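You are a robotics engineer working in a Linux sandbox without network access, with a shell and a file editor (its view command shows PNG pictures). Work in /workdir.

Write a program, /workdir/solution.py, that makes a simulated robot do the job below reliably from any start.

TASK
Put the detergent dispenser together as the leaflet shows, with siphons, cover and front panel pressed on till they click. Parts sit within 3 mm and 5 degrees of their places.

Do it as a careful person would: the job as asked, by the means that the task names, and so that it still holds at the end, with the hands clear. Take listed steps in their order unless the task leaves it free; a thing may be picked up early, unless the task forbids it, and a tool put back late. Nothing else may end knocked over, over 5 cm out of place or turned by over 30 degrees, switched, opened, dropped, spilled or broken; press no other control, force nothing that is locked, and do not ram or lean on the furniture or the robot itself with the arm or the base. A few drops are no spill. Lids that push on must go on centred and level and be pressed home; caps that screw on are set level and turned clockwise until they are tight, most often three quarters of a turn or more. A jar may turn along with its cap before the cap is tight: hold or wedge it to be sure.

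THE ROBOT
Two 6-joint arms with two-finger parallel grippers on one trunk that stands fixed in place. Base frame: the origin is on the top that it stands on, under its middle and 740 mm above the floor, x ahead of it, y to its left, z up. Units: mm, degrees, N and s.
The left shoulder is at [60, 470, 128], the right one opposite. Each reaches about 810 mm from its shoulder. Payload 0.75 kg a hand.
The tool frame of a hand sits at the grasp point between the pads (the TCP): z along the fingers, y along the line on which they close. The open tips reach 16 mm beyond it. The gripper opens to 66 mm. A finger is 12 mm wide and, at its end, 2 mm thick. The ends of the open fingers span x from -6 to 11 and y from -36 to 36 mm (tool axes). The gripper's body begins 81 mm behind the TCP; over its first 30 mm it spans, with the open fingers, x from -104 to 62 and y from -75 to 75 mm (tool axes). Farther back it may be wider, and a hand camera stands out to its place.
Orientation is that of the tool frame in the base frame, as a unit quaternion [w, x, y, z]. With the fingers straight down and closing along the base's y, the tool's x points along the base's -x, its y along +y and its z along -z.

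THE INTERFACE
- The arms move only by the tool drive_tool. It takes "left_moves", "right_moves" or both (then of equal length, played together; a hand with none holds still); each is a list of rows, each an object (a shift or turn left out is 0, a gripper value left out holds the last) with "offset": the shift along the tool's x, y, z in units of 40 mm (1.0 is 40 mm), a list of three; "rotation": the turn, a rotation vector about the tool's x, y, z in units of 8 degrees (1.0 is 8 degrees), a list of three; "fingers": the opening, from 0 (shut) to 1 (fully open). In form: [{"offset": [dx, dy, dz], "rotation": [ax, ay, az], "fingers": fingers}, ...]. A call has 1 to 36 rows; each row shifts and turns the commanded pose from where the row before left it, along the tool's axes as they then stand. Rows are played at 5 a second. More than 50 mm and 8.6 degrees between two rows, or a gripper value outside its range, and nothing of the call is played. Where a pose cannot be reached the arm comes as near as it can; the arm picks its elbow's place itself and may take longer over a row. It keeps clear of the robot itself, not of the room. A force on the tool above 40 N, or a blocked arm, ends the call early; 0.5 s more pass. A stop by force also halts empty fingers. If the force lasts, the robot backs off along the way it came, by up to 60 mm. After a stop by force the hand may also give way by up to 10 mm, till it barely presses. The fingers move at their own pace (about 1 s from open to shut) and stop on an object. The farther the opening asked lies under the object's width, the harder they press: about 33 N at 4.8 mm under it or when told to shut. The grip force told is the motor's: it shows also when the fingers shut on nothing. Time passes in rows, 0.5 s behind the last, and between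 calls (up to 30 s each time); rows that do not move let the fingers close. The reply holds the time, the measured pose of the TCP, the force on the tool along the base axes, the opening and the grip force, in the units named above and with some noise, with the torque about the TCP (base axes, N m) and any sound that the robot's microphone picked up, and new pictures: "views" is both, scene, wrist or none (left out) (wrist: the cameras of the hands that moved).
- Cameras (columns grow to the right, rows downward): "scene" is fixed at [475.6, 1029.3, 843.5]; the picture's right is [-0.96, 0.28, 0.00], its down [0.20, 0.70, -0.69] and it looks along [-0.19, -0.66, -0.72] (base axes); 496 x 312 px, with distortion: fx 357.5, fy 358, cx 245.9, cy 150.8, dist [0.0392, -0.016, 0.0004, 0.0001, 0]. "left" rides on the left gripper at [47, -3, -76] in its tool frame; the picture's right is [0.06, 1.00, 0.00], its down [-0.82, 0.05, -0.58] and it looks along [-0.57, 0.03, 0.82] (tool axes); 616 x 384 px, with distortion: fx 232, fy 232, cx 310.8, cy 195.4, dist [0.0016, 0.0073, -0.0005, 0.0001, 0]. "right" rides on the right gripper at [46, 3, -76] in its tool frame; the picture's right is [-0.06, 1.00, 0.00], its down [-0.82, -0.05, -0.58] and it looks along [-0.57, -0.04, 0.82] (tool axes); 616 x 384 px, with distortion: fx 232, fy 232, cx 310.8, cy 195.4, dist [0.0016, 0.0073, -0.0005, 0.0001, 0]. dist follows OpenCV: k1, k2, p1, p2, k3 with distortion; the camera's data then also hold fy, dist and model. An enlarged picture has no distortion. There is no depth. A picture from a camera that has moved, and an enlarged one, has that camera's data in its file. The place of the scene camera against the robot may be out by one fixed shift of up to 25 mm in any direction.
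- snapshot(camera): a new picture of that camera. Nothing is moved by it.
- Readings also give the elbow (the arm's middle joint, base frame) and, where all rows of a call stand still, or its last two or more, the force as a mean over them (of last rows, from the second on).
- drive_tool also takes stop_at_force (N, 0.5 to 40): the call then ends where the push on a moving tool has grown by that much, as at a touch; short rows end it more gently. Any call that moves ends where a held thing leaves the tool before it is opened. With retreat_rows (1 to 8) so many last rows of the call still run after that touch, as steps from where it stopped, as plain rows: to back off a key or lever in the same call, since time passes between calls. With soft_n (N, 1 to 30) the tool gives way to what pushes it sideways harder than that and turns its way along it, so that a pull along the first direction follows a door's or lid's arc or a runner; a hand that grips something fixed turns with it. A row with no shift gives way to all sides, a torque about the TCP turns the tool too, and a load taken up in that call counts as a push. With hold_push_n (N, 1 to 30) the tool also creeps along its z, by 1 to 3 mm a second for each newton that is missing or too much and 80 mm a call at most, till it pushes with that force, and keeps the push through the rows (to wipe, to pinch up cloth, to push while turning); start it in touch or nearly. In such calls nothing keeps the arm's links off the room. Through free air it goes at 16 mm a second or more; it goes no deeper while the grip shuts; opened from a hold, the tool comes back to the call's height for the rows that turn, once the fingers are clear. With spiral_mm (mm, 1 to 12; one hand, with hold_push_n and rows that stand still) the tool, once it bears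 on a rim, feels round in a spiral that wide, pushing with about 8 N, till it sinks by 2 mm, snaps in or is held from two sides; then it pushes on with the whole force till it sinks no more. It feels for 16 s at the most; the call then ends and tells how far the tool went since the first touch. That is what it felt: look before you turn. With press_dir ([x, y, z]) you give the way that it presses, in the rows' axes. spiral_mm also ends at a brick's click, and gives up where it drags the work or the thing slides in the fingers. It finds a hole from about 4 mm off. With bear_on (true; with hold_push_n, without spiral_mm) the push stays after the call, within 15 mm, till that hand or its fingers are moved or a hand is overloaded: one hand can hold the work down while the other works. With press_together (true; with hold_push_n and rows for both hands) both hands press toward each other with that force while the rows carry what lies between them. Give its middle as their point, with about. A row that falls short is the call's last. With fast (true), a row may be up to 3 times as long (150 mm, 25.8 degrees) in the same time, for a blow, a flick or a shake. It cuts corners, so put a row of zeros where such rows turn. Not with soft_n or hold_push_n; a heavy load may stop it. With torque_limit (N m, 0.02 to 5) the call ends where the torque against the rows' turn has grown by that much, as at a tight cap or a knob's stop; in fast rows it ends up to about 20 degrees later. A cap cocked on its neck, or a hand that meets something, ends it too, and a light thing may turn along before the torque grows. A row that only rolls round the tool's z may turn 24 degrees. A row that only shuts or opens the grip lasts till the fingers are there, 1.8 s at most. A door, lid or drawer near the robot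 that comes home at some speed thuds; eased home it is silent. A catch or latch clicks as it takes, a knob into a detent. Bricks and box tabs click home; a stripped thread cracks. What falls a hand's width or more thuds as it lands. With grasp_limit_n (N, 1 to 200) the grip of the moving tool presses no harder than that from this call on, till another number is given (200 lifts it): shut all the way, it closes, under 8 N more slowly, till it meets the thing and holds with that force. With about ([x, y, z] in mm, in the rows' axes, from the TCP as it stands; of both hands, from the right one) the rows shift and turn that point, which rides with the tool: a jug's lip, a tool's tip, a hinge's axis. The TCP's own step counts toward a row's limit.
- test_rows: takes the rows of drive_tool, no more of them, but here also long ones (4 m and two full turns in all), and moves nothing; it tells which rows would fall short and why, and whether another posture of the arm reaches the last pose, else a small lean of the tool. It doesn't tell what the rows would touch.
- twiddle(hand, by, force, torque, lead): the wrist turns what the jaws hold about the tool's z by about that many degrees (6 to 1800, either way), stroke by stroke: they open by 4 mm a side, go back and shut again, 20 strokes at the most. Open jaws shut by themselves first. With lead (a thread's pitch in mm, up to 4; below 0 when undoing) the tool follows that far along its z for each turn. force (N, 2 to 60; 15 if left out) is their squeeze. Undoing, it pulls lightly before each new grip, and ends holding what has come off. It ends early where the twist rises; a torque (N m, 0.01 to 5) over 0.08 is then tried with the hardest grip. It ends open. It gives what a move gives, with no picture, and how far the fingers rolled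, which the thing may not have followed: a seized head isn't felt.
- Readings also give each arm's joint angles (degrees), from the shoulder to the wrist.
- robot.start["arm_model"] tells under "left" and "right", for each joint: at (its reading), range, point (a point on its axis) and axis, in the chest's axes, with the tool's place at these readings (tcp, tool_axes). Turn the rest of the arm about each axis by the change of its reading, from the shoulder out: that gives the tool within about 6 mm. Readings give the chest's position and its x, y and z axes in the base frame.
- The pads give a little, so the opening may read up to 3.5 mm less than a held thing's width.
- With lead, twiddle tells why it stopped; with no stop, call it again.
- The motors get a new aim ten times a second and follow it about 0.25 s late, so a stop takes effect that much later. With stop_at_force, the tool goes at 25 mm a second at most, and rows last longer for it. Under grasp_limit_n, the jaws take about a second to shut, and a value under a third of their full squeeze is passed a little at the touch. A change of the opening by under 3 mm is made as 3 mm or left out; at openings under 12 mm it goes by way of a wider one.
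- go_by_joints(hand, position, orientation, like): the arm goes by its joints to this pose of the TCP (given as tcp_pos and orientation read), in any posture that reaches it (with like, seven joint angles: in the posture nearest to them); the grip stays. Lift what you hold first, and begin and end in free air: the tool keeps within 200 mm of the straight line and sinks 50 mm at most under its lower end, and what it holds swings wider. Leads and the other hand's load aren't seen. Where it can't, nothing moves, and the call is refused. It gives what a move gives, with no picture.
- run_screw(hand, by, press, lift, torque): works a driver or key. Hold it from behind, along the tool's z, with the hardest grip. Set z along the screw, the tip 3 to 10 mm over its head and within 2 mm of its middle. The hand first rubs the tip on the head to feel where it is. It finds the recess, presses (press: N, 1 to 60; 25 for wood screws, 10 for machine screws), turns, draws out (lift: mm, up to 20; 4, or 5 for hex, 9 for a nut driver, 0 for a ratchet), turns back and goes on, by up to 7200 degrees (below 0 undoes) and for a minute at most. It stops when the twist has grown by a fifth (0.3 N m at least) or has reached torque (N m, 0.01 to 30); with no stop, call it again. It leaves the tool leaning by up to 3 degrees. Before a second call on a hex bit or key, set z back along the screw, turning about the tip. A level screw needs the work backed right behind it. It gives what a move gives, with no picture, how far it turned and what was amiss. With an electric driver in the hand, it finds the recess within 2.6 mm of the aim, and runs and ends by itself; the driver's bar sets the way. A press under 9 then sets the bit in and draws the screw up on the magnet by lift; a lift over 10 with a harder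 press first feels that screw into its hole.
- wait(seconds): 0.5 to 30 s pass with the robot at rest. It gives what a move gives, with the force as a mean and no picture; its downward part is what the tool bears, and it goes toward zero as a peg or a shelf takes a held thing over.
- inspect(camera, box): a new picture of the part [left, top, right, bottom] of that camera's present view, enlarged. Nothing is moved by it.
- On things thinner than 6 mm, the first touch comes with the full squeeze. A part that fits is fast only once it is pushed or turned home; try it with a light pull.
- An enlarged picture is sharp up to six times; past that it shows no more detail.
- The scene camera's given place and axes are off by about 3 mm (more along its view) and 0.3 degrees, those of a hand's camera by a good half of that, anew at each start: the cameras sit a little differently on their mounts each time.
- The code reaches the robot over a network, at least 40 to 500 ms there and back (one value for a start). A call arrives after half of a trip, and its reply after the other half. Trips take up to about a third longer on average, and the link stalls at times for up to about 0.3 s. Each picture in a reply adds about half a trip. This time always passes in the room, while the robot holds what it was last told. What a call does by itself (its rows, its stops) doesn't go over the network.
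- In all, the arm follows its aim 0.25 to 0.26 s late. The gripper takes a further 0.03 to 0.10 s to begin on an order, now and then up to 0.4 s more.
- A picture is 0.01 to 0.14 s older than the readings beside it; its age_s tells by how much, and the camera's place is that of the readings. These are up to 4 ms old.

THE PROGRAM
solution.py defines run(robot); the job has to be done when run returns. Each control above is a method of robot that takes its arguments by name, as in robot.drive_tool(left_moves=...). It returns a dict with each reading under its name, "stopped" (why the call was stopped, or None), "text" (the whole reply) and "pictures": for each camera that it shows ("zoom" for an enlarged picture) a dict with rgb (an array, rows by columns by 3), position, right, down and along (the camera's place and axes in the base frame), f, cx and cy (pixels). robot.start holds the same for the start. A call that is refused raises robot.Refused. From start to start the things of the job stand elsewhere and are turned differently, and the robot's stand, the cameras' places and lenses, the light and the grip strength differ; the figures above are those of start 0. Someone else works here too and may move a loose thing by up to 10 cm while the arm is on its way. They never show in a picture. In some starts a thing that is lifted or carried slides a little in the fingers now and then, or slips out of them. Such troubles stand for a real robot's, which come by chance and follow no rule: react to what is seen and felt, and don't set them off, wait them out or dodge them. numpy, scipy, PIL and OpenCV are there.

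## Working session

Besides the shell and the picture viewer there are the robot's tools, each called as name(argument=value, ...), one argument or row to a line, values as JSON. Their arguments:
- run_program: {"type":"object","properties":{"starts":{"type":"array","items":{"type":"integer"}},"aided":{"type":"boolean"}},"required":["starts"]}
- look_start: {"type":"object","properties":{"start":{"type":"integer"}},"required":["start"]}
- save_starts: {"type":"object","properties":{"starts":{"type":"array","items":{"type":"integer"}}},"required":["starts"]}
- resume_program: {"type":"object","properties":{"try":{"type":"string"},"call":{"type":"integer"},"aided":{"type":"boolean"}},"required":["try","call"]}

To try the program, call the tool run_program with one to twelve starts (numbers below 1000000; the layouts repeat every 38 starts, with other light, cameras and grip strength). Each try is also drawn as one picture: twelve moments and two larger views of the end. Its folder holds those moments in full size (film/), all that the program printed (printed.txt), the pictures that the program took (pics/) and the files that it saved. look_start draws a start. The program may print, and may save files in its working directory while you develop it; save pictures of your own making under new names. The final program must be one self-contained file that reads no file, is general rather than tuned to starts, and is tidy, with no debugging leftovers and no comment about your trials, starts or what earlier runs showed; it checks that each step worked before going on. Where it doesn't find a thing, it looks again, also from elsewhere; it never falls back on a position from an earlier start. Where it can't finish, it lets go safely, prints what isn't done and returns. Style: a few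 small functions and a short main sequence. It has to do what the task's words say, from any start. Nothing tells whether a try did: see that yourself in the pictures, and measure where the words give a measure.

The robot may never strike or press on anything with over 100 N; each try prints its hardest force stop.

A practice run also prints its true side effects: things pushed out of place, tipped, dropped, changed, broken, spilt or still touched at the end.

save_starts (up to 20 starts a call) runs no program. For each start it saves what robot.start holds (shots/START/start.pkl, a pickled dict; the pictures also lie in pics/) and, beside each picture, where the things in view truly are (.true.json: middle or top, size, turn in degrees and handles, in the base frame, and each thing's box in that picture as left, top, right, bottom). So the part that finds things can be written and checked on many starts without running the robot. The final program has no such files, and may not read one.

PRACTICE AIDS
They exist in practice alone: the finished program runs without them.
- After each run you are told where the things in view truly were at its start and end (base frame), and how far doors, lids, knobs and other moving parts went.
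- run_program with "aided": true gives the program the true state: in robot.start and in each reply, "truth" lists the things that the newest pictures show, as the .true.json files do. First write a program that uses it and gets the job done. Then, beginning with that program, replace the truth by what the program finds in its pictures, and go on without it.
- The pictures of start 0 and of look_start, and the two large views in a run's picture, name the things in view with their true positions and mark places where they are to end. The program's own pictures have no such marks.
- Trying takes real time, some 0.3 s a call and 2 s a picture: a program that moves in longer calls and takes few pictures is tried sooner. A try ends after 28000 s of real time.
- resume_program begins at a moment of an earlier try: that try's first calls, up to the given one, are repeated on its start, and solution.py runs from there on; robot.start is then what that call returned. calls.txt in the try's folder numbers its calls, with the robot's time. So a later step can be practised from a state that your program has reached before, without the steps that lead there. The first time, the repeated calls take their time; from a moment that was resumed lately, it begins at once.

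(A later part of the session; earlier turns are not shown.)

```bash
cd /workdir && cat src/c_track.py src/d_parts.py
```

```text
# ---------------------------------------------------------------- fitting shapes to the edges in pictures

class Shape:
    """A solid made of boxes (x0, x1, y0, y1, z0, z1), with points along the edges that a camera can see.

    marks are further lines as point lists; tube is (radius, z0, z1) of a round body; rounding gives the radius
    of the edges; pale says that its upward faces look brighter than what lies beside them."""

    def __init__(self, boxes, marks=(), hidden=(), tube=None, rounding=lambda p, t: 0, pale=False, trim=0.0):
        self.boxes = np.array(list(boxes) + list(hidden), float).reshape(-1, 3, 2)
        self.tube, self.pale = tube, pale
        rows = [self.creases(box, trim) for box in self.boxes[:len(boxes)]] + [self.line(m) for m in marks]
        rows = np.vstack(rows + [np.zeros((0, 12))])
        self.points, self.tangents, self.faces = rows[:, :3], rows[:, 3:6], rows[:, 6:].reshape(-1, 2, 3)
        self.radii = np.array([rounding(p, t) for p, t in zip(self.points, self.tangents)], float)
        self.corners = np.array([c for box in self.boxes for c in itertools.product(*box)])

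    @functools.cache
    def cloud(self, spacing):
        """Points all over the faces of the boxes."""
        faces = []
        for box, axis in itertools.product(self.boxes, range(3)):
            ticks = [box[k] if k == axis else np.linspace(*box[k], int(np.ptp(box[k]) / spacing) + 2) for k in range(3)]
            faces.append(np.stack(np.meshgrid(*ticks), -1).reshape(-1, 3))
        return np.unique(np.vstack(faces), axis=0)

    def contains(self, points, margin=0.0):
        p = points[:, None]
        return ((p > self.boxes[..., 0] - margin) & (p < self.boxes[..., 1] + margin)).all(2).any(1)

    def creases(self, box, trim):
        rows = []
        for a, i, j in itertools.product(range(3), (0, 1), (0, 1)):
            b, c = (a + 1) % 3, (a + 2) % 3
            u, v = np.eye(3)[b] * (2 * i - 1), np.eye(3)[c] * (2 * j - 1)
            length = box[a, 1] - box[a, 0] - 2 * trim
            n = int(max(0, np.ceil(length / 1.5)))
            p = np.zeros((n, 3))
            p[:, a], p[:, b], p[:, c] = box[a, 0] + trim + (np.arange(n) + 0.5) * length / max(n, 1), box[b, i], box[c, j]
            free = ~np.any([self.contains(p + 0.1 * d) for d in (u + v, u - v, v - u)], axis=0)
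            rows.append(np.c_[p, np.tile(np.r_[np.eye(3)[a], u, v], (n, 1))][free])
        return np.vstack(rows)

    @staticmethod
    def line(points):
        rows = []
        for a, b in zip(np.array(points[:-1], float), np.array(points[1:], float)):
            n = int(np.ceil(norm(b - a) / 1.5))
            rows += [np.r_[a + (b - a) * (k + 0.5) / n, unit(b - a), np.zeros(6)] for k in range(n)]
        return np.array(rows)

    def hides(self, eye, points):
        """Which of the points lie behind this solid as seen from eye (both in its own frame)."""
        ray = (points - eye).astype(np.float32)
        scale = 1 / np.where(np.abs(ray) < 1e-6, np.float32(1e-6), ray)
        near, far = np.float32(0), (1 - 0.05 / norm(ray, axis=1))[:, None]
        for k in range(3):
            a, b = (scale[:, k, None] * np.float32(self.boxes[:, k, s] + d - eye[k]) for s, d in ((0, 0.02), (1, -0.02)))
            near, far = np.maximum(near, np.minimum(a, b)), np.minimum(far, np.maximum(a, b))
        return (near < far).any(1)

    def outline(self, eye):
        """Points, tangents and face normals of the edges that face eye."""
        if self.tube is None:
            keep = ~self.hides(eye, self.points)
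            p, t, faces = self.points[keep], self.tangents[keep], self.faces[keep]
            corner, rim = faces.sum(1), unit(np.cross(t, eye - p))
            rim *= np.sign((rim * corner).sum(1, keepdims=True))
            both_seen = (np.einsum("nkc,nc->nk", faces, eye - p) > 0).all(1, keepdims=True)
            return p + self.radii[keep, None] * (np.where(both_seen, corner * 0.707, rim) - corner), t, faces
        r, z0, z1 = self.tube
        graze = np.arccos(min(1, r / max(r, np.hypot(eye[0], eye[1]))))
        toward = np.arctan2(eye[1], eye[0])
        rows = [self.line([(r * np.cos(a), r * np.sin(a), z) for z in (z0 + 1, z1 - 2)]) for a in (toward - graze, toward + graze)]
        ring = np.linspace(-np.pi, np.pi, 48, endpoint=False)
        for z, radius, face_seen in ((z0, r, eye[2] < z0), (z1 - 0.45, r - 0.45, eye[2] > z1)):
            a = toward + ring[(np.abs(ring) > graze) == face_seen]
            rows.append(np.c_[radius * np.cos(a), radius * np.sin(a), z + 0 * a, -np.sin(a), np.cos(a), np.zeros((len(a), 7))])
        rows = np.vstack(rows)
        return rows[:, :3], rows[:, 3:6], rows[:, 6:].reshape(-1, 2, 3)


class View:
    """One picture without distortion and its camera's pose (z along the view); blind lists bodies that block it."""

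    def __init__(self, picture, camera, blind=()):
        self.rgb = rgb = picture["rgb"]
        self.f, self.centre, self.camera = picture["f"], np.array([picture["cx"], picture["cy"]]), camera
        r, g, b = cv2.split(cv2.GaussianBlur(rgb.astype(np.float32), (0, 0), 0.6))
        grey = (r + g + b) / 3
        self.planes = cv2.merge([20 * np.sqrt(grey + 8), 70 * (r - b) / (grey + 25), 70 * (g - (r + b) / 2) / (grey + 25)])
        self.free = np.zeros(rgb.shape[:2], np.uint8)
        self.free[3:-3, 3:-3] = 1
        for hull in blind:
            outline = cv2.convexHull(np.round(self.project(hull)).astype(np.int32))
            cv2.fillConvexPoly(self.free, outline, 0)
            cv2.polylines(self.free, [outline], True, 0, 5)

    def project(self, points):
        p = apply(inv(self.camera), points)
        return self.centre + self.f * p[..., :2] / np.maximum(p[..., 2:], 1)

    def at_height(self, px, z):
        """Where the rays through these pixels meet a level plane."""
        px = np.atleast_2d(px)
        rays = np.c_[(px - self.centre) / self.f, np.ones(len(px))] @ self.camera[:3, :3].T
        return self.camera[:3, 3] + rays * (z - self.camera[2, 3]) / np.minimum(rays[:, 2:], -0.05)

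    def shows(self, px):
        h, w = self.free.shape
        return self.free[np.clip(px[..., 1], 0, h - 1).astype(int), np.clip(px[..., 0], 0, w - 1).astype(int)] > 0

    def read(self, image, px):
        px = px.astype(np.float32)
        return cv2.remap(image, px[..., 0], px[..., 1], cv2.INTER_LINEAR, borderMode=cv2.BORDER_REPLICATE)

    def visible_edges(self, shape, T, others, limit):
        """World points and tangents of a shape's edges in this view, and toward which side they brighten."""
        eye = self.camera[:3, 3]
        p, t, faces = shape.outline(apply(inv(T), eye))
        p, t, faces = apply(T, p), t @ T[:3, :3].T, faces @ T[:3, :3].T
        px = self.project(p)
        length = norm(self.project(p + 1.5 * t) - px, axis=1)
        keep = self.shows(px) & ((p - eye) @ self.camera[:3, 2] > 20) & (length > 0.3 * self.f / norm(p - eye, axis=1))
        keep &= (np.arange(len(p)) * 0.618034) % 1 < min(1, limit / max(1, keep.sum())) * np.minimum(1, length / 2)
        for other, place in others:
            keep[keep] = ~other.hides(apply(inv(place), eye), apply(inv(place), p[keep]))
        p, t, faces = p[keep], t[keep], faces[keep]
        lit = shape.pale & (faces[..., 2] > 0.85) & (np.einsum("nkc,nc->nk", faces, eye - p) > 0)
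        return p, t, -(lit[..., None] * faces[:, ::-1]).sum(1)

    def measure(self, p, t, bright, reach):
        """The strongest steps in the picture across each edge point: normals, offsets (pixels) and strengths."""
        px = self.project(p)
        along = unit(self.project(p + 0.1 * t) - px)
        normal = along[:, ::-1] * [1, -1]
        line = px[:, None] + np.arange(-reach - 2, reach + 3)[:, None] * normal[:, None]
        taps = [self.read(self.planes, line + k * along[:, None]) for k in (-2, 0, 2)]
        slope = np.gradient(sum(taps) / 3, axis=1)
        power = norm(slope, axis=2)
        a, b, c = power[:, :-2], power[:, 1:-1], power[:, 2:]
        offset = np.arange(-reach - 1, reach + 2) + 0.5 * (a - c) / np.minimum(a - 2 * b + c, -1e-6)
        skew = norm(taps[2] - taps[0], axis=2)[:, 1:-1] / 4
        strength = (b >= a) * (b > c) * b ** 2 / (b ** 2 + 9 * skew ** 2 + 12) * (0.75 + 0.25 * b / (b + 12))
        side = np.sign(((self.project(p + 0.1 * bright) - px) * normal).sum(1))
        strength *= np.where(side[:, None] * slope[:, 1:-1, 0] < -0.3 * b, 0.3, 1) * self.shows(line[:, 1:-1])
        best = np.argsort(-strength, axis=1)[:, :3 if reach < 6 else 7]
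        return normal, np.take_along_axis(offset, best, 1), np.take_along_axis(strength, best, 1)

    def sensitivity(self, p, normal, pivot):
        """Pixels that each point moves along its normal per mm and per degree about the pivot."""
        c = apply(inv(self.camera), p)
        g = np.c_[normal, -(normal * c[:, :2]).sum(1) / c[:, 2]] * self.f / c[:, 2:] @ self.camera[:3, :3].T
        return np.c_[g, np.radians(np.cross(p - pivot, g))]


def best_step(J, offset, strength, spread, bias, starts):
    """The step that brings most edge points onto steps in the pictures, from several random beginnings."""
    prior = inv(spread @ spread.T)
    step = np.random.default_rng(0).normal(size=(starts, 6)) @ spread.T * np.linspace(0, 1.2, starts)[:, None] ** 0.5
    wide = np.sqrt(((J @ spread) ** 2).sum(1))[:, None, None] * (0.3 if starts > 1 else 0)
    JJ = (J[:, :, None] * J[:, None]).reshape(-1, 36)
    for share in (1, 1, 0.7, 0.5, 0.35, 0.25, 0.15, 0.1, 0, 0, 0):
        sigma = np.maximum(1.0, wide * share)
        miss = offset[:, None] - (J @ step.T)[..., None]
        like = strength[:, None] * np.exp(-0.5 * (miss / sigma) ** 2)
        total = like.sum(2) + 0.15
        weight, pull = (x.sum(2) / total / (2 + sigma[..., 0] ** 2) for x in (like, like * miss))
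        H = (weight.T @ JJ).reshape(-1, 6, 6) + prior
        score = like.max(2).sum(0) - 1.5 * ((step + bias) @ prior * (step + bias)).sum(1)
        step = step + np.linalg.solve(H, (pull.T @ J - (step + bias) @ prior)[..., None])[..., 0]
    k = np.argmax(score)
    return step[k], like[:, k].max(1), inv(H[k])


class Fit:
    """Moves a group of shapes, as one body, onto the edges in the views.

    spread is how far the body may be off (6 numbers or a 6 x 6 factor). The result is its pose, the share of
    its visible edges that were found (match), how many points were seen, and the remaining doubt."""

    def __init__(self, views, group, guess, spread, others=(), starts=40):
        spread = np.diag(spread) if np.ndim(spread) == 1 else spread
        self.pose, self.match, self.seen, self.covariance = guess, 0.0, 0, spread @ spread.T
        for search, limit in ((1, 350), (0.3, 350), (0, 700), (0, 700)):
            J, offset, strength = self.collect(views, group, others, spread * search, limit)
            if len(J) < 12:
                break
            step, like, self.covariance = best_step(J, offset, strength, spread, between(guess, self.pose),
                                                    int(1 + starts * search))
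            self.pose, self.match, self.seen = nudged(self.pose, step), float(like.mean()), len(like)
        self.doubt = np.sqrt(np.diag(self.covariance))

    def collect(self, views, group, others, spread, limit):
        placed = [(shape, self.pose @ T) for shape, T in group]
        rows = [(np.zeros((0, 6)), np.zeros((0, 7)), np.zeros((0, 7)))]
        for view, (k, (shape, T)) in itertools.product(views, enumerate(placed)):
            p, t, bright = view.visible_edges(shape, T, placed[:k] + placed[k + 1:] + list(others), limit)
            if len(p):
                sway = max(norm(view.sensitivity(p, np.tile(n, (len(p), 1)), self.pose[:3, 3]) @ spread, axis=1).mean()
                           for n in np.eye(2))
                normal, *found = view.measure(p, t, bright, int(min(3 + 2.5 * sway, 120)))
                rows.append((view.sensitivity(p, normal, self.pose[:3, 3]),
                             *(np.pad(x, ((0, 0), (0, 7 - x.shape[1]))) for x in found)))
        return (np.vstack(x) for x in zip(*rows))


# ---------------------------------------------------------------- the things of the job
# The work frame has its origin on the table under the tray's middle; x points to the inserts, y to the back wall.

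DECK, FLOOR, RIM = 11.4, 15.4, 63.3  # heights of the board's top and of the tray's floor and rim
X, Y, Z = np.eye(3)


def mirrored(boxes, axis):
    """The boxes together with their mirror images."""
    boxes = np.array(boxes, float).reshape(-1, 3, 2)
    images = boxes.copy()
    images[:, axis] = -boxes[:, axis, ::-1]
    return list(np.vstack([boxes, images]).reshape(-1, 6))


def moved(boxes, x, y):
    return [np.add(box, (x, x, y, y, 0, 0)) for box in boxes]


def rectangle(x0, x1, y0, y1, z):
    return [(x0, y0, z), (x1, y0, z), (x1, y1, z), (x0, y1, z), (x0, y0, z)]


def circle(radius, z):
    return [(radius * np.cos(a), radius * np.sin(a), z) for a in np.linspace(0, 2 * np.pi, 13)]


TRAY = Shape(
    mirrored([(82.4, 85.2, -100, 100, DECK, RIM), (84, 89.5, -89.3, 100, 49, 51.5)], 0)
    + mirrored([(-85.2, 85.2, 97.3, 100, DECK, RIM)], 1) + [(-85.2, 85.2, -100, 100, DECK, FLOOR)]
    + moved(mirrored(mirrored([(2, 5, 91.3, 99, 14, 51)], 0), 1), 8, 0) + mirrored([(-84, -76.5, 2, 5, 14, 51)], 1)
    + mirrored([(28.2, 64, 15.3, 18.2, 14, 25.3), (28.2, 64, 71.8, 74.7, 14, 25.3)], 1)
    + mirrored(moved(mirrored([(5.5, 10, -112.5, -99, 23.5, 45.3)], 0) + [(-10, 10, -112.5, -109.9, 23.5, 45.3)], 55, 0), 0),
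    marks=[rectangle(18.1, 73.9, y - 7.9, y + 7.9, FLOOR + 0.2) for y in (-45, 45)], pale=True)
BOARD = Shape(
    [(-350, 350, -174.5, 124.5, 0, 11)] + mirrored([(85.3, 94, -30, 30, 5, 18)], 0) + mirrored([(-30, 30, 100.2, 109, 5, 18)], 1)
    + moved(mirrored([(2, 9, -25, 25, 5, 23)], 0), -155.5, -5)
    + moved(mirrored(mirrored([(2, 9, 58.2, 82.2, 5, 23)], 0), 1), -225.5, -5))
DIVIDER = Shape([(-96.7, 96.7, -1.55, 1.55, 0, 48)] + mirrored([(2, 5.1, -7.5, 7.5, 3, 36)], 0), pale=True)
BAFFLE = Shape([(-43.7, 43.7, -1.5, 1.5, 0, 38), (-13.9, 13.9, -1.5, 1.5, 30, 54)], pale=True)
INSERT = Shape(
    mirrored([(32.2, 34.9, -25.9, 25.9, 0, 40)], 0) + mirrored([(-34.9, 34.9, 23.2, 25.9, 0, 40)], 1) + [(-34.9, 34.9, -25.9, 25.9, 0, 2.5)],
    marks=[circle(2.8, 30)], pale=True, trim=4, rounding=lambda p, t: 0 if norm(p[:2]) < 10 else 4 if p[2] < 1 or t[2] else 1.1)
SIPHON = Shape([], hidden=[(-7, 7, -7, 7, 0, 35)], tube=(8, 0, 35))
COVER = Shape(
    mirrored([(23.9, 39.2, -100.1, 100.1, 5, 7.4)], 0) + mirrored([(-39.2, 39.2, 66, 100.1, 5, 7.4)], 1)
    + [(-39.2, 39.2, -44.2, 44.2, 5, 7.4), (-19.8, 19.8, -5.8, 5.8, 6, 25)], hidden=[(-20, 20, -40, 40, 0, 6)], pale=True)
PANEL = Shape(
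    [(-95.1, 95.1, -15.6, 0, 0, 72)] + mirrored([(47.1, 63, -1, 12.8, 34.1, 44), (50, 60.1, 4.6, 10.7, 19, 35)], 0),
    pale=True, rounding=lambda p, t: 1.2 * (p[1] < 0.1))

FINGER = np.array([(16, 6, 0, 2), (-31, 21, 3, 24), (-50, 30, 5, 26), (-72, 21, 5, 26)], float)  # z, half width, inside, outside
HAND = Shape([(-28, 28, -75, 75, -100, -73), (28, 64, -12, 8, -89, -68), (-106, -58, -29, 29, -142, -96), (-38, 30, -35, 35, -230, -86)])


def pinches(point, closing, approach, width, room, tilts=(0,), gap=7.0, cost=0.0):
    """Grips on a point, tilted about the closing line, whose tips go at most room beyond it: (pose, width, opening, cost)."""
    grips = []
    for tilt, side in itertools.product(tilts, (1, -1)):
        z, y, a = turn(closing, tilt)[:3, :3] @ approach, side * closing, np.radians(tilt)
        tip = point + z * (room - 6 * abs(np.sin(a))) / np.cos(a)
        grips.append((pose(tip - 16 * z, np.c_[np.cross(y, z), y, z]), width, min(FULLY_OPEN, width + 2 * gap), cost))
    return grips


class Part:
    """A loose part. Its own frame is upright as it goes in.

    lead_in lists the offsets from its goal that it passes before it is led by the tray; rests are the turns in
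    which it may be put down on the way; push is the point of its top that is pressed till it clicks."""

    def __init__(self, name, shape, colour, goal, lead_in, grips, turns=(0, 180), rests=(), lies=(), drop=0, push=None, holder=None):
        self.name, self.shape, self.colour, self.goal, self.lead_in = name, shape, colour, goal, lead_in
        self.turns, self.rests, self.drop, self.push, self.holder = [turn("z", a) for a in turns], rests, drop, push, holder
        self.grips, self.widths, self.openings, self.costs = map(np.array, zip(*[(S @ T, *more) for S in self.turns for T, *more in grips]))
        self.lies, self.middle = [*rests, *lies], shape.boxes.min(0)[:, 0] / 2 + shape.boxes.max(0)[:, 1] / 2
        self.pose, self.done = None, False

    def resting(self, T):
        """T raised or lowered so that the part stands on the board."""
        return shift(0, 0, DECK - apply(T, self.shape.corners)[:, 2].min()) @ T

    def alike(self, A, B):
        near = norm(apply(A, self.middle) - apply(B, self.middle)) < 8
        return near and any(norm(between(A @ S, B)[3:]) < 20 for S in self.turns)

    def miss(self, T):
        """The step from the goal to this pose."""
        return min((between(self.goal @ S, T) for S in self.turns), key=lambda step: norm(step[3:]))


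def leaflet():
    """The parts in the order in which they go in."""
    flips = (0, 20, -20, 37, -37, 45, -45, 53, -53)
    upright, lying = np.eye(4), turn("x", 90)
    parts = [
        Part("long divider", DIVIDER, "pale", shift(8, 0, FLOOR) @ turn("z", 90), [(0, 0, 52), (0, 0, 32)],
             pinches((18, 0, 41), Y, -Z, 3, 10) + pinches((0, 4.5, 26), X, -Y, 10, 2.3, flips, cost=2),
             rests=[lying], lies=[turn("x", 60)], drop=20, holder=shift(-225.5, -5, DECK) @ turn("z", 90)),
        Part("liquid baffle", BAFFLE, "teal", shift(-38, 0, FLOOR), [(0, 0, 52), (0, 0, 32)],
             pinches((0, 0, 47), Y, -Z, 3, 10), lies=[lying], holder=shift(-155.5, -5, DECK) @ turn("z", 90))]
    places = (("bleach", "yellow", 45), ("softener", "blue", -45))
    parts += [Part(name + " insert", INSERT, colour, shift(46, y, FLOOR), [(0, 0, 52), (0, 0, 7)],
                   pinches((0, 0, 33), Y, -Z, 52, 9) + pinches((0, 24.6, 33), Y, -Z, 2.5, 9, gap=6, cost=2), rests=[upright])
              for name, colour, y in places]
    parts += [Part(name + " siphon", SIPHON, colour, shift(46, y, FLOOR + 4), [(0, 0, 32), (0, 0, 20)],
                   pinches((0, 0, 29), Y, -Z, 16, 7, gap=6) + pinches((0, 0, 25), X, -Y, 16, 6, flips, gap=6, cost=1),
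                   turns=range(0, 360, 30), rests=[upright, lying], push=(0, 0, 35))
              for name, colour, y in places]
    return parts + [
        Part("cover", COVER, "pale", shift(46, 0, RIM - 5), [(0, 0, 10), (0, 0, 3)],
             pinches((0, 0, 18), Y, -Z, 12, 7), rests=[upright], push=(0, 0, 25)),
        Part("front panel", PANEL, "pale", shift(0, -113, DECK), [(0, -3, 40), (0, -3, 24), (0, -0.5, 19), (0, -0.3, 12)],
             pinches((0, -7.8, 63), Y, -Z, 15.6, 10, gap=5)
             + [g for x in (55, -55) for g in pinches((x, 6.4, 39), X, -Y, 16, 5.4, flips, cost=2)],
             turns=(0,), rests=[upright, lying], lies=[turn("x", -90)], push=(0, -7.8, 72))]
```

```bash
cd /workdir && cat src/e_plan.py src/f_see.py
```

```text
# ---------------------------------------------------------------- planning

CELL, ORIGIN, CELLS = 1.5, np.array([-640.0, -620.0]), (760, 900)
HOVER = 50.0  # how far back from a grip the hand stops to look


@functools.cache
def finger_points(opening):
    """Points round both fingers, denser toward the tips."""
    points = []
    for z in (16, 12, 8, 3, -3, -10, -18, -26, -34, -42, -50):
        half, inside, outside = (np.interp(-z, -FINGER[:, 0], FINGER[:, k]) for k in (1, 2, 3))
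        for x, y in itertools.product(np.linspace(-half, half, int(half / 2.6) + 2), (inside, outside)):
            points += [(x, y + opening / 2, z), (x, -y - opening / 2, z)]
    return np.array(points)


class Terrain:
    """A map of the heights of everything that stands about."""

    def __init__(self, things, arm):
        x, y = np.meshgrid(*(ORIGIN[k] + CELL * np.arange(CELLS[1 - k]) for k in (0, 1)))
        heights = np.clip((y - 135) * 1.4, 0, 290) * (np.abs(x) < 290)  # the leaflet leans away behind the board
        trunk = apply(arm.base, -SHOULDERS["left"])
        for (a, b, _), radius, top in ((trunk, 45, 900), (trunk, 95, 40), (arm.base[:3, 3], 75, 260), (arm.base[:3, 3], 160, 40)):
            heights = np.maximum(heights, top * (np.hypot(x - a, y - b) < radius))
        for shape, T in things:
            points = apply(T, shape.cloud(1.4))
            np.maximum.at(heights, self.cells(points), points[:, 2])
        self.near, self.wide = (cv2.dilate(heights, cv2.getStructuringElement(cv2.MORPH_ELLIPSE, (n, n))) for n in (3, 15))

    @staticmethod
    def cells(points):
        return tuple(np.clip(np.rint((points[..., k] - ORIGIN[k]) / CELL), 0, CELLS[1 - k] - 1).astype(int) for k in (1, 0))

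    def gap(self, poses, points, wide=True):
        """For each pose, the least height of these points over the map."""
        gaps = [np.zeros(0)]
        for k in range(0, len(poses), 500):
            p = points @ poses[k:k + 500, :3, :3].transpose(0, 2, 1) + poses[k:k + 500, None, :3, 3]
            gaps.append((p[..., 2] - (self.wide if wide else self.near)[self.cells(p)]).min(1))
        return np.concatenate(gaps)

    def grip_costs(self, arm, part, places):
        """How awkward each grip is with the part at each of these places; inf where it can't be done."""
        tools = np.asarray(places)[:, None] @ part.grips
        back = tools @ shift(0, 0, -HOVER)
        freedom = np.min([arm.freedom(T) for T in (tools, back, shift(0, 0, 75) @ tools)], axis=0)
        costs = np.where((freedom > 2) & (tools[..., 2, 2] < -0.45), 8 / np.maximum(freedom, 2), np.inf)
        costs += 2 * (1 + tools[..., 2, 2]) + 3 * np.abs(tools[..., 2, 1]) + norm(tools[..., :2, 3] - arm.base[:2, 3], axis=-1) / 400
        body = np.min([self.gap(T[np.isfinite(costs)], HAND.cloud(16)) for T in (tools, back)], axis=0)
        costs[np.isfinite(costs)] += np.where(body > 4, 8 / np.maximum(body, 4), np.inf)
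        for opening in np.unique(part.openings):
            chosen = np.isfinite(costs) & (part.openings == opening)
            points = np.vstack([finger_points(opening), finger_points(opening - 8)[:40]])
            tips = np.min([self.gap(tools[chosen] @ shift(0, 0, -d), points, wide=False) for d in (0, 12, 28)], axis=0)
            costs[chosen] += np.where(tips > 0.3, 0.5 * (self.gap(tools[chosen], points) < 0.3), np.inf)
        return costs + part.costs / 2

    def spots(self, part):
        """Free places on the board where the part can be put down."""
        turns = [part.resting(turn("z", a) @ rest @ shift(*-part.shape.corners.mean(0))) for rest in part.rests for a in range(0, 360, 30)]
        places = np.array([shift(x, y, 0) @ T for x in range(-300, 301, 50) for y in (-140, -95, -50, 0, 50) for T in turns]).reshape(-1, 4, 4)
        corners = part.shape.corners @ places[:, :3, :3].transpose(0, 2, 1) + places[:, None, :3, 3]
        places = places[(np.abs(corners[..., :2] - (0, -25)) < (342, 142)).all((1, 2))]
        return places[self.gap(places, part.shape.cloud(10)) > -0.2]

    def plan(self, arm, part, grip=None):
        """The next move: which grip to take, where to put the part, and whether that is its goal.

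        A part that can't go straight in is first turned or stood up at free spots."""
        raises = np.repeat([0, part.drop], len(part.turns))
        places = np.array([shift(0, 0, h) @ part.goal @ S for h, S in zip(raises, part.turns * 2)])
        costs = self.grip_costs(arm, part, places) + (raises[:, None] > 0)
        now = self.grip_costs(arm, part, [part.pose])[0] if grip is None else np.where(np.arange(len(part.grips)) == grip, 0, np.inf)
        if (now + costs).min() > 12:
            spots = self.spots(part)
            there, to_go = self.grip_costs(arm, part, spots), costs.min(0)
            for _ in range(3):
                via = there + (there + to_go).min(1, keepdims=True, initial=np.inf) + 3
                to_go = np.minimum(to_go, via.min(0, initial=np.inf))
            places, costs = np.vstack([places, spots]), np.vstack([costs, via])
        place, grip = np.unravel_index(np.argmin(now + costs), costs.shape)
        if not np.isfinite(now[grip] + costs[place, grip]):
            raise Trouble(f"the {part.name} lies where it can't be gripped")
        return grip, places[place], place < len(raises)

    def route(self, arm, target, load):
        """Joint angles that lead to the target: straight up, across and straight down, as low as is clear."""
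        points = np.vstack([HAND.cloud(16), finger_points(round(arm.width))[::3], load])
        ends, best = np.array([arm.tool, target]), None
        for lifts in sorted(itertools.product((0, 25, 50, 80, 120, 170), repeat=2), key=sum):
            up, down = (np.array([shift(0, 0, h) @ T for h in np.linspace(0, lift, lift // 15 + 1)]) for T, lift in zip(ends, lifts))
            if min(arm.freedom(up[1:]).min(initial=1), arm.freedom(down).min()) >= 0:
                a, b = arm.joints(up[-1]), arm.joints(down[-1])
                across = np.linspace(a, b, int(np.abs(a - b).max() / 2.5) + 2)
                gap = self.gap(np.array([arm.base @ forward(q + arm.zero) for q in across]), points).min()
                if best is None or gap > best[0]:
                    best = gap, [*arm.joints(up[1:]), *arm.joints(down[::-1])]
                if gap > 22:
                    break
        if best is None or best[0] < 3:
            raise Trouble("there is no clear way for the hand")
        return best[1]

    def viewpoints(self, arm, point, distance):
        """Tool poses from which the camera sees the point past the fingers, the most convenient first."""
        aim = turn("z", 90) @ DOWN @ turn("y", 13) @ shift(*-arm.mount[:3, 3])
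        leans = [(0, 0)] + [(lean, way) for lean in (12, 24, 36) for way in range(0, 360, 45)]
        tools = np.array([shift(*point) @ turn("z", way) @ turn("x", lean) @ turn("z", spin - way) @ shift(0, 0, distance) @ aim
                          for lean, way in leans for spin in range(0, 360, 45)])
        tools = tools[(arm.freedom(tools) > 6) & (self.gap(tools, np.vstack([HAND.cloud(16), finger_points(FULLY_OPEN)])) > 35)]
        steepness = unit((tools @ arm.mount)[:, :3, 3] - point)[:, 2]
        return tools[np.argsort(np.degrees(np.arccos(steepness.clip(0, 1))) + 0.1 * np.abs(arm.joints(tools) - arm.q).sum(1))]


# ---------------------------------------------------------------- seeing

def finger_hulls(arm):
    """The corners of the convex pieces of an arm's fingers, a little generous."""
    return [apply(arm.tool, [(x * (half + 2), side * (arm.width / 2 + y), z + 1) for z, half, inside, outside in FINGER[k:k + 2]
                             for x in (1, -1) for y in (inside - 0.7, outside + 1.5)]) for k in range(3) for side in (1, -1)]


def colour_mask(view, colour):
    hue, saturation, value = cv2.split(cv2.cvtColor(cv2.GaussianBlur(view.rgb, (0, 0), 0.8), cv2.COLOR_RGB2HSV))
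    if colour == "pale":
        px = view.project([(x, y, DECK) for x in range(-340, 341, 10) for y in range(-170, 121, 10) if abs(x) > 110 or y < -125])
        px = px[view.shows(px)]
        board = np.percentile(view.read(value, px[None]), 35) if len(px) > 20 else 90
        mask = (saturation < 75) & (value > 1.3 * board + 8)
    else:
        low, high, least = {"yellow": (19, 34, 165), "teal": (70, 96, 80), "blue": (98, 122, 95)}[colour]
        mask = (hue >= low) & (hue <= high) & (saturation > least) & (value > 25)
    return mask.astype(np.uint8) * view.free


def outline_in(view, points):
    return cv2.convexHull(view.project(points).astype(np.float32))


def centroid(polygon):
    m = cv2.moments(polygon)
    return np.array([m["m10"], m["m01"]]) / m["m00"] if m["m00"] > 0 else polygon[0, 0]


def blobs(mask, least=25):
    """The convex outlines of a mask's patches."""
    contours = cv2.findContours(mask, cv2.RETR_EXTERNAL, cv2.CHAIN_APPROX_SIMPLE)[0]
    return [cv2.convexHull(c).astype(np.float32) for c in contours if cv2.contourArea(c) > least]


def tray_guesses(view):
    """Where the tray would be if a blue and a yellow patch were its labels, the likeliest first."""
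    def labels(colour):
        flat = [view.at_height(blob[:, 0], FLOOR)[:, :2].astype(np.float32) for blob in blobs(colour_mask(view, colour))]
        sizes = [norm(np.log((np.sort(cv2.minAreaRect(p)[1]) + 1) / (16, 56))) for p in flat]
        return [(size, centroid(p[:, None])) for size, p in zip(sizes, flat) if size < 0.8]
    pairs = [(s + t + 3 * abs(np.log(norm(b - a) / 90 + 1e-3)), a, b) for s, a in labels("blue") for t, b in labels("yellow")]
    return [shift(*(a + b) / 2, 0) @ turn("z", heading(b - a) - 90) @ shift(-46, 0, 0)
            for odd, a, b in sorted(pairs, key=lambda pair: pair[0])[:3] if odd < 2]


def part_guesses(view, part, known):
    """Poses in which the part would cover a patch of its colour, the likeliest first."""
    mask = colour_mask(view, part.colour)
    for shape, T in known:
        cv2.fillConvexPoly(mask, outline_in(view, apply(T, shape.corners)).astype(np.int32), 0)
    found = []
    for blob in blobs(cv2.morphologyEx(mask, cv2.MORPH_OPEN, np.ones((3, 3), np.uint8))):
        flat = view.at_height(blob[:, 0], DECK + 15)[:, :2]
        if np.abs(flat.mean(0) - (0, -25)).__gt__((470, 240)).any():
            continue
        slant = cv2.minAreaRect(flat.astype(np.float32))[2]
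        for lie, yaw in itertools.product(part.lies, range(0, 360, 90 if part.colour == "pale" else 15)):
            T = part.resting(turn("z", slant + yaw) @ lie)
            corners = apply(T, part.shape.corners[:8] if part.colour == "pale" else part.shape.corners)
            for points in (corners, corners[np.argsort(-corners[:, 2])[:4]])[:1 + (part.colour == "pale")]:
                step = view.at_height(centroid(blob), points[:, 2].mean())[0] - points.mean(0)
                hull = outline_in(view, points + step)
                shared = cv2.intersectConvexConvex(hull, blob)[0]
                found.append((shared / (cv2.contourArea(hull) + cv2.contourArea(blob) - shared), shift(*step) @ T))
    chosen = []
    for overlap, T in sorted(found, key=lambda item: -item[0]):
        if overlap > 0.3 and len(chosen) < 6 and not any(part.alike(T, other) for other in chosen):
            chosen.append(T)
    return chosen


def fit_part(views, part, guess, spread, others):
    """Fits a part about its own middle; spread is given in the axes of the work frame or as a 6 x 6 factor."""
    middle = shift(*part.middle)
    fit = Fit(views, [(part.shape, inv(middle))], guess @ middle, spread, others)
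    fit.pose = fit.pose @ inv(middle)
    fit.score = fit.match - 1.2 / np.sqrt(fit.seen + 1)
    return fit


def turned_spread(T, spread):
    """A spread given along the axes of T, as a factor in the work frame."""
    return np.kron(np.eye(2), T[:3, :3]) @ np.diag(spread)


class Sight:
    """What is known of the scene, and the ways of looking at it."""

    def __init__(self, robot):
        self.arm, self.observer, self.parts = Arm(robot, "left"), Arm(robot, "right"), leaflet()
        self.carried, self.hold = None, np.eye(4)

    def things(self, but=None, fixed=False):
        return [(TRAY, np.eye(4)), (BOARD, np.eye(4))] + [
            (p.shape, p.pose) for p in self.parts if p is not but and p.pose is not None and p is not self.carried and (p.done or not fixed)]

    def terrain(self, but=None):
        return Terrain(self.things(but), self.arm)

    def travel(self, target):
        load = np.zeros((0, 3)) if self.carried is None else apply(self.hold, self.carried.shape.cloud(10))
        if not self.arm.follow(self.terrain().route(self.arm, target, load)):
            raise Trouble("the arm was stopped on its way")

    def view(self, arm, points=None, margin=10):
        picture = arm.picture(points, margin)
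        blind = finger_hulls(arm)
        if arm is self.observer and norm(self.arm.tool[:2, 3]) < 250:
            blind += finger_hulls(self.arm) + list(apply(self.arm.tool, HAND.corners).reshape(-1, 8, 3))
        return View(picture, arm.camera(), blind)

    def locate(self, arm, views, starts=40):
        """Corrects the arm's own place and its views by the tray and board, if they show; returns whether they did."""
        camera, H = arm.camera(), arm.sway()
        others = [(p.shape, self.arm.tool @ self.hold if p is self.carried else p.pose) for p in self.parts if p.pose is not None and not p.done]
        fit = Fit(views, [(shape, inv(camera) @ T) for shape, T in self.things(fixed=True)], camera,
                  np.linalg.cholesky(H @ arm.doubt @ H.T), others, starts)
        if fit.seen < 100 or fit.match < 0.38:
            return False
        arm.learn(camera @ inv(fit.pose) @ camera, fit.covariance)
        for view in views:
            view.camera = arm.camera()
        return True

    def find_tray(self):
        """Looks over the table until the tray is found; from then on the arms work in the tray's frame."""
        arm, observer = self.arm, self.observer
        for bearing, height in ((-45, 400), (-10, 400), (-80, 400), (-45, 330), (25, 400), (-28, 330), (-62, 330)):
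            camera = shift(*SHOULDERS["left"][:2], height) @ turn("z", bearing) @ shift(245, 0, 0) @ turn("y", -10) @ DOWN
            arm.follow([arm.joints(camera @ shift(*-arm.mount[:3, 3]))])
            view, base = self.view(arm), arm.base
            for tray in tray_guesses(view):
                arm.base = inv(tray) @ base
                view.camera = arm.camera()
                if self.locate(arm, [view], starts=150):
                    observer.base = arm.base @ inv(base) @ observer.base
                    return
            arm.base = base
        raise Trouble("the tray was not found")

    def post_observer(self):
        """Sets the right hand's camera where it sees the tray from the side."""
        arm = self.observer
        for x, y, z in ((500, 120, 330), (470, 105, 300), (520, 170, 360), (480, 200, 300)):
            tool = shift(x, y, z) @ turn("z", heading((-x, -y))) @ turn("y", -42) @ DOWN @ shift(*-arm.mount[:3, 3])
            if arm.freedom(tool) > 0:
                arm.follow([arm.joints(shift(0, 0, max(0, 330 - arm.tool[2, 3])) @ arm.tool), arm.joints(tool)])
                if self.locate(arm, [self.view(arm, TRAY.corners, 70)], starts=200):
                    return
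        raise Trouble("the right hand's camera does not find the tray")

    def search(self, parts, point, tries=1):
        """Looks for these parts round a point, from up to so many places."""
        viewpoints = self.terrain().viewpoints(self.arm, point, 400)
        for tool in viewpoints[::7][:tries]:
            self.travel(tool)
            views = [self.view(self.arm), self.view(self.arm, np.add(point, 150 * np.r_[np.eye(3)[:2], -np.eye(3)[:2]]))]
            self.locate(self.arm, views[:1])
            views[1].camera = views[0].camera
            parts = [part for part in parts if not self.detect(part, views)]
            if not parts:
                break

    def detect(self, part, views):
        others = self.things(but=part)
        guesses = [T for T in (part.pose, part.holder) if T is not None]
        guesses += part_guesses(views[0], part, others[2:] + others[:part.colour == "pale"])
        fits = [fit_part(views[-1:] if views[-1].shows(views[-1].project(T[:3, 3])) else views[:1], part, T,
                         turned_spread(T, part.spread) if False else np.array([7, 7, 3, 5, 5, 4.0]), others) for T in guesses]
        best = max(fits, key=lambda fit: fit.score, default=None)
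        if best is None or best.score < 0.33:
            return False
        part.pose = best.pose
        return True
```

```bash
cd /workdir && cat dev/hooks.py dev/build.py dev/e1.py dev/load.py dev/mg.py; ls runs | tail -30; ls start0 start0/pics
```

```text
import pickle,time,sys,traceback,copy
np.set_printoptions(precision=2,suppress=True,linewidth=200)
LOG=open('log.txt','w');REC=[];T0=time.time();CALLS=[0];TRUTH={}
def say(*a): print('%4d %3.0fs'%(CALLS[0],time.time()-T0),*a,file=LOG,flush=True)
def ptxt(T): return '%s %s'%(T[:3,3].round(1),Rotation.from_matrix(T[:3,:3]).as_euler('ZYX',degrees=True).round(1))
def wrap(cls,name,after=None,before=None):
    f=getattr(cls,name) if not isinstance(cls,dict) else cls[name]
    def g(*a,**k):
        if before: before(*a,**k)
        r=f(*a,**k)
        if after: after(r,*a,**k)
        return r
    if isinstance(cls,dict): cls[name]=g
    else: setattr(cls,name,g)
class Spy:
    def __init__(s,rb): s.rb=rb;s.start=rb.start;s.Refused=rb.Refused
    def __getattr__(s,n):
        def g(**k):
            r=getattr(s.rb,n)(**k);CALLS[0]+=1
            if r.get('stopped'): say('STOPPED',r['stopped'][:150])
            tail=r['text'].split('chest axes')[-1].split('\n')[1:] if n!='inspect' else []
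            tail=[t for t in tail if not t.startswith(('stops so far','stopped','truth'))]
            if tail: say('TEXT',' | '.join(tail)[:250])
            for t in r.get('truth') or []: TRUTH[t['name']]=t
            return r
        return g
def shot(views,placed,tag):
    ims=[]
    for v in views:
        im=v.rgb[...,::-1].copy();im[v.free==0]=(im[v.free==0]*0.75+np.array([50,0,25])).astype(np.uint8)
        for i,(s,T) in enumerate(placed):
            p,t,b=v.visible_edges(s,T,placed[:i]+placed[i+1:],450)
            for x,y in np.rint(v.project(p)).astype(int):
                if 0<=y<384 and 0<=x<616: im[y,x]=(0,0,255) if i==0 else (255,0,255)
        cv2.putText(im,'%d %s'%(CALLS[0],tag),(3,14),0,.45,(0,255,0),1);ims.append(im)
    for k,im in enumerate(ims): cv2.imwrite('v%04d_%s_%d.jpg'%(CALLS[0],tag.split()[0],k),im,[1,92])
_loc=Sight.locate
def locate(self,arm,views,starts=40):
    c=arm.camera();q=arm.q.copy();ok=_loc(self,arm,views,starts);f=LASTFIT[0]
    say('locate',arm.hand,ok,'m%.2f n%d'%(f.match,f.seen),'step',between(c,arm.camera()),'zero',arm.zero.round(1))
    if ok: REC.append(('cam',arm.hand,q,arm.camera(),f.covariance,arm.mount))
    if not ok or starts>40: shot(views,self.things(fixed=True),'locate %.2f'%f.match)
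    return ok
Sight.locate=locate
LASTFIT=[None]
wrap(Fit,'__init__',lambda r,s,*a,**k:LASTFIT.__setitem__(0,s))
def after_fit(f,views,part,guess,spread,others,*a,**k):
    if sys._getframe(2).f_code.co_name in('detect','<listcomp>','<genexpr>'): return
    say(' fit',part.name,'m%.2f n%d'%(f.match,f.seen),ptxt(f.pose),'step',between(guess,f.pose).round(1),'sd',f.doubt)
    shot(views,[(part.shape,f.pose)]+list(others),'fit %s %.2f'%(part.name,f.match))
wrap(globals(),'fit_part',after_fit)
def after_detect(ok,self,part,views):
    say('detect',part.name,ok,ptxt(part.pose) if ok else '')
wrap(Sight,'detect',after_detect)
wrap(Sight,'view',lambda v,s,arm,*a,**k:(setattr(v,'call',CALLS[0]),setattr(v,'hand',arm.hand),setattr(v,'width',arm.width),setattr(v,'mount',arm.mount),VIEWS.append(v)))
VIEWS=[]
wrap(Arm,'settle',lambda r,s,T,*a,**k:say('  settled',between(s.tool,T)))
wrap(Arm,'glide',lambda r,s,T,*a,**k:say('  glided left %.1f'%r,between(s.tool,T),'F',s.force.round(0),'w%.1f'%s.width))
wrap(Arm,'grip',lambda r,s,o:say('  grip',o,'->',s.width))
def after_follow(r,s,path,**k): REC.append(('move',CALLS[0],s.hand,np.array(path[-1]),s.q.copy(),s.force.copy(),s.tool,s.width))
wrap(Arm,'follow',after_follow)
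wrap(Terrain,'plan',lambda r,s,arm,part,*a,**k:say('PLAN',part.name,'grip',r[0],ptxt(part.pose@part.grips[r[0]]),'to',ptxt(r[1]),r[2],'q',arm.joints(part.pose@part.grips[r[0]]).round(0),arm.joints(r[1]@part.grips[r[0]]).round(0)))
wrap(Trouble,'__init__',lambda r,s,*a:say('TROUBLE',*a))
def guarded(f):
    def g(robot):
        try: f(Spy(robot))
        except Exception: say(traceback.format_exc());print(traceback.format_exc()[-600:])
        finally:
            pickle.dump((REC,[dict(jpg=cv2.imencode('.png',v.rgb)[1],f=v.f,cx=v.centre[0],cy=v.centre[1],camera=v.camera,free=np.packbits(v.free),call=v.call,hand=v.hand,width=v.width,mount=v.mount) for v in VIEWS]),open('rec.pkl','wb'));say('end')
    return g
if 'run' in globals(): run=guarded(run)
import sys,glob
s=''.join(open(f).read() for f in sorted(glob.glob('/workdir/src/[a-z]_*.py')))
if len(sys.argv)>1: s+=f"\n\nexec(open('/workdir/dev/hooks.py').read())\n"+(f"exec(open('/workdir/dev/{sys.argv[1]}.py').read())\n" if sys.argv[1]!='dev' else '')
open('/workdir/solution.py','w').write(s);compile(s,'s','exec');print(len(s.splitlines()),'lines')
def run(robot):
    s=Sight(robot);s.find_tray();s.post_observer()
    order=sorted(s.parts,key=lambda p:-np.prod(np.sort(np.ptp(p.shape.corners,axis=0))[1:]))
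    for point in((210,-20,DECK),(-240,-15,DECK)):
        s.search([p for p in order if p.pose is None],point)
        shot(VIEWS[-2:],s.things()[::-1],'survey')
    for p in s.parts:
        if p.pose is not None:
            try: s.terrain(p).plan(s.arm,p)
            except Trouble: pass
    T=shift(8,0,175)@turn('z',90)@DOWN
    s.travel(T);s.arm.settle(T);s.locate(s.arm,[s.view(s.arm)])
    rng=np.random.default_rng(0)
    for k in range(4):
        T2=shift(*rng.normal(size=3)*2)@T;s.arm.settle(T2)
    s.arm.glide(shift(0,0,-45)@T2);s.locate(s.arm,[s.view(s.arm)])
run=guarded(run)
import sys,pickle,glob,json,time
exec(''.join(open(f).read() for f in sorted(glob.glob('/workdir/src/[a-y]_*.py'))))
np.set_printoptions(precision=2,suppress=True,linewidth=170)
def cam_of(pic): 
    R=np.c_[pic['right'],pic['down'],pic['along']];u,_,v=np.linalg.svd(R);return pose(pic['position'],u@v)
def overlay(view,placed,k=1,col=(0,255,0)):
    im=cv2.resize(view.rgb[...,::-1],None,fx=k,fy=k,interpolation=cv2.INTER_CUBIC).copy()
    fr=cv2.resize(view.free,None,fx=k,fy=k,interpolation=cv2.INTER_NEAREST)
    im[(fr==0)]=(im[fr==0]*0.7+np.array([60,0,30])).astype(np.uint8)
    for i,(s,T) in enumerate(placed):
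        p,t,b=view.visible_edges(s,T,placed[:i]+placed[i+1:],5000)
        for u in (view.project(p)+0.5)*k-0.5:
            x,y=int(round(u[0])),int(round(u[1]))
            if 0<=y<im.shape[0] and 0<=x<im.shape[1]: im[y,x]=[(0,0,255),(255,0,255),(0,200,0),(255,120,0)][i%4]
    return im
def montage(ims,c,f='/workdir/dev/m.png'):
    h=max(i.shape[0] for i in ims); w=max(i.shape[1] for i in ims)
    ims=[cv2.copyMakeBorder(i,0,h-i.shape[0],0,w-i.shape[1],0) for i in ims]
    while len(ims)%c: ims.append(ims[0]*0)
    cv2.imwrite(f,np.vstack([np.hstack(ims[i:i+c]) for i in range(0,len(ims),c)]))
import sys,cv2,numpy as np
# usage: mg.py cols scale files...
c=int(sys.argv[1]); s=float(sys.argv[2]); ims=[]
for f in sys.argv[3:]:
    im=cv2.imread(f); im=cv2.resize(im,None,fx=s,fy=s,interpolation=cv2.INTER_CUBIC if s>1 else cv2.INTER_AREA)
    cv2.putText(im,f.split('/')[-1][:-4],(3,12),0,0.45,(255,0,255),1); ims.append(im)
h=max(i.shape[0] for i in ims); w=max(i.shape[1] for i in ims)
ims=[cv2.copyMakeBorder(i,0,h-i.shape[0],0,w-i.shape[1],0) for i in ims]
while len(ims)%c: ims.append(ims[0]*0)
cv2.imwrite('/workdir/dev/m.png',np.vstack([np.hstack(ims[i:i+c]) for i in range(0,len(ims),c)]))
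002_start1
004_start6
005_start28
006_start28
007_start0
007_start1
007_start2
008_start1
008_start10
008_start12
008_start2
008_start24
008_start25
008_start27
008_start34
009_start24
010_start21
010_start9
011_start21
011_start28
011_start9
012_start1
012_start27
012_start28
012_start33
013_start28
013_start33
start0:
pics

start0/pics:
000_left.json
000_left.png
000_right.json
000_right.png
000_scene.json
000_scene.png
```

View /workdir/start0/pics/000_scene.png

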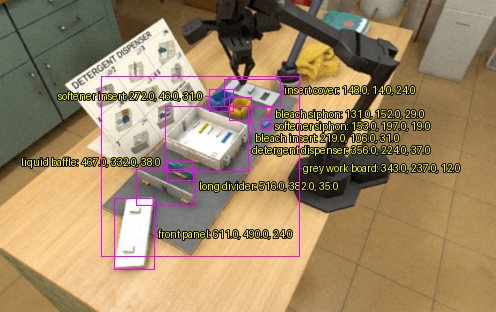

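```bash
cd /workdir && ls runs/012_start28 runs/012_start28/pics | head -60; cat runs/012_start28/log.txt | head -60; cat shots/28/pics/*scene.true.json | head -c 3500
```

```text
runs/012_start28:
calls.txt
film
film.png
log.txt
pics
printed.txt
rec.pkl
solution.py
v0002_locate_0.jpg
v0006_locate_0.jpg
v0010_survey_0.jpg
v0010_survey_1.jpg
v0013_survey_0.jpg
v0013_survey_1.jpg

runs/012_start28/pics:
000_left.json
000_left.png
000_right.json
000_right.png
000_scene.json
000_scene.png
002_zoom.json
002_zoom.png
008_zoom.json
008_zoom.png
012_zoom.json
012_zoom.png
013_zoom.json
013_zoom.png
016_zoom.json
016_zoom.png
017_zoom.json
017_zoom.png
035_zoom.json
035_zoom.png
091_zoom.json
091_zoom.png
   2   5s locate left True m0.57 n550 step [-0.95  2.81  0.79 -0.36 -0.09 -0.12] zero [ 0.   0.  -0.1 -0.1  0.5  0.1]
   6  20s locate right True m0.61 n563 step [-4.68 -3.05  0.86  2.07  1.59  0.17] zero [ 0.   0.1 -0.1 -2.3  0.  -0.5]
  10  32s locate left True m0.62 n454 step [-0.73  0.29 -1.6  -0.41  0.26 -0.05] zero [ 0.1  0.   0.  -0.   0.7  0.1]
  10  32s detect cover False 
  10  32s detect front panel True [254.6  -6.1  24.2] [-89.8   0.5 -89.8]
  10  32s detect long divider True [-224.    -4.3   11.7] [91.7  1.  -1.5]
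  10  32s detect liquid baffle True [-155.7   -4.8   11.1] [90.2  0.1  0.5]
  10  33s detect bleach insert True [181.3 -19.3  13. ] [180.    1.1  -1.5]
  10  33s detect softener insert True [180.4  71.8  10.2] [179.8   0.4  -2.5]
  10  33s detect bleach siphon False 
  10  33s detect softener siphon True [ 150.  -115.9   11. ] [55.8  0.3 -0.1]
  13  42s locate left True m0.70 n585 step [-3.8  -4.16  3.36  0.72 -0.02 -0.01] zero [ 0.4  0.6 -0.7 -0.6  0.7  0.4]
  13  42s detect cover False 
  13  42s detect bleach siphon True [63.9 45.1 18.2] [-89.   -0.   89.5]
  13  42s PLAN long divider grip 21 [-224.7  -21.5   59. ] [ -88.3   -1.  -178.5] to [ 8.   0.  15.4] [90.  0.  0.] True q [-10.  25.  89.  -0.  68.  34.] [-41.  10. 110.   0.  59.   4.]
  13  42s PLAN liquid baffle grip 0 [-155.2   -4.8   64.1] [-89.8  -0.1 179.5] to [-38.    0.   15.4] [180.   0.   0.] True q [-19.  19.  96.   1.  64.  26.] [-35.  13. 104.   0.  62. -79.]
  13  43s PLAN bleach insert grip 0 [180.5 -20.3  53. ] [  -0.    -1.1 -178.5] to [46.  45.  15.4] [0. 0. 0.] True q [ -66.   14.  107.   -0.   57. -111.] [-47.  21.  95.   0.  63.  88.]
  13  43s PLAN softener insert grip 0 [180.1  70.1  50.2] [  -0.2   -0.4 -177.5] to [ 46.  -45.   15.4] [0. 0. 0.] True q [ -63.   28.   85.    1.   64. -108.] [-47.   6. 117.   0.  56.  88.]
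  13  44s TROUBLE the bleach siphon lies where it can't be gripped
  13  44s PLAN softener siphon grip 40 [ 150.  -115.7   49. ] [-64.1  -0.3 179.8] to [ 46.  -45.   19.4] [-90.   0.   0.] True q [-68.  -1. 128.   0.  53. -48.] [-47.   6. 117.   0.  56. 118.]
  13  44s TROUBLE the front panel lies where it can't be gripped
  25  70s   settled [-1.08  0.15 -0.53 -0.02 -0.08 -0.24]
  26  72s locate left True m0.77 n597 step [ 1.07  0.98 -1.94 -0.19  0.12  0.  ] zero [ 0.2  0.9 -0.8 -0.5  0.7  0.2]
  35  84s   settled [ 0.09  0.15  0.22 -0.07  0.08 -0.13]
  45  97s   settled [-0.1   0.47 -0.25 -0.09 -0.18  0.12]
  52 107s   settled [ 0.12  0.26 -0.13  0.02 -0.14 -0.14]
  55 111s   settled [ 0.08  0.23  0.    0.18  0.07 -0.13]
  70 131s   glided left -0.1 [-0.27 -0.2   0.13 -0.18  0.02 -0.06] F [-1.  1.  4.] w66.0
  71 131s locate left True m0.78 n645 step [ 0.08 -0.55 -0.15  0.04  0.03  0.02] zero [ 0.2  0.8 -0.6 -0.5  0.5  0.2]
  71 132s end
{"time_s": 0.0, "things": [{"name": "long divider", "centre": [516.0, 382.0, 35.0], "size": [193.0, 15.0, 48.0], "yaw": -45.0, "tilt": 0, "foot_top_z": [11.0, 59.0], "box": [118, 119, 174, 158]}, {"name": "liquid baffle", "centre": [467.0, 332.0, 38.0], "size": [87.0, 3.0, 54.0], "yaw": -45.0, "tilt": 0, "foot_top_z": [11.0, 65.0], "box": [148, 138, 174, 160]}, {"name": "softener insert", "centre": [283.0, 42.0, 31.0], "size": [70.0, 52.0, 40.0], "yaw": -135.0, "tilt": 0, "foot_top_z": [11.0, 51.0], "box": [245, 172, 276, 203]}, {"name": "bleach insert", "centre": [219.0, 106.0, 31.0], "size": [70.0, 52.0, 40.0], "yaw": -135.0, "tilt": 0, "foot_top_z": [11.0, 51.0], "box": [220, 189, 253, 222]}, {"name": "softener siphon", "centre": [173.0, 194.0, 29.0], "size": [16.0, 16.0, 35.0], "yaw": -135.0, "tilt": 0, "foot_top_z": [11.0, 46.0],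 "box": [197, 212, 204, 227]}, {"name": "bleach siphon", "centre": [131.0, 152.0, 29.0], "size": [16.0, 16.0, 35.0], "yaw": -135.0, "tilt": 0, "foot_top_z": [11.0, 46.0], "box": [214, 226, 221, 241]}, {"name": "insert cover", "centre": [148.0, 14.0, 24.0], "size": [78.0, 200.0, 25.0], "yaw": -135.0, "tilt": 0, "foot_top_z": [11.0, 36.0], "box": [234, 200, 295, 264]}, {"name": "front panel", "centre": [568.0, 434.0, 47.0], "size": [190.0, 28.0, 72.0], "yaw": 135.0, "tilt": 0, "foot_top_z": [11.0, 83.0], "box": [102, 105, 160, 148]}, {"name": "detergent dispenser", "centre": [356.0, 224.0, 37.0], "size": [178.0, 213.0, 52.0], "yaw": -135.0, "tilt": 0, "foot_top_z": [11.0, 63.0], "box": [147, 134, 243, 208]}, {"name": "grey work board", "centre": [343.0, 237.0, 12.0], "size": [700.0, 300.0, 23.0], "yaw": -135.0, "tilt": 0, "foot_top_z": [0.0, 23.0], "box": [78, 115, 325, 294]}, {"name": "dispenser leaflet", "centre": [530.0, 38.0, 133.0], "size": [420.0, 193.0, 265.0], "yaw": -134.0, "tilt": 0, "foot_top_z": [0.0, 265.0], "box": [192, 42, 325, 187]}]}
```

```bash
cd /workdir && python3 dev/mg.py 2 1.3 runs/012_start28/pics/002_zoom.png runs/012_start28/pics/008_zoom.png runs/012_start28/pics/012_zoom.png runs/012_start28/pics/013_zoom.png runs/012_start28/pics/016_zoom.png runs/012_start28/pics/035_zoom.png
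```

```text
(no output)
```

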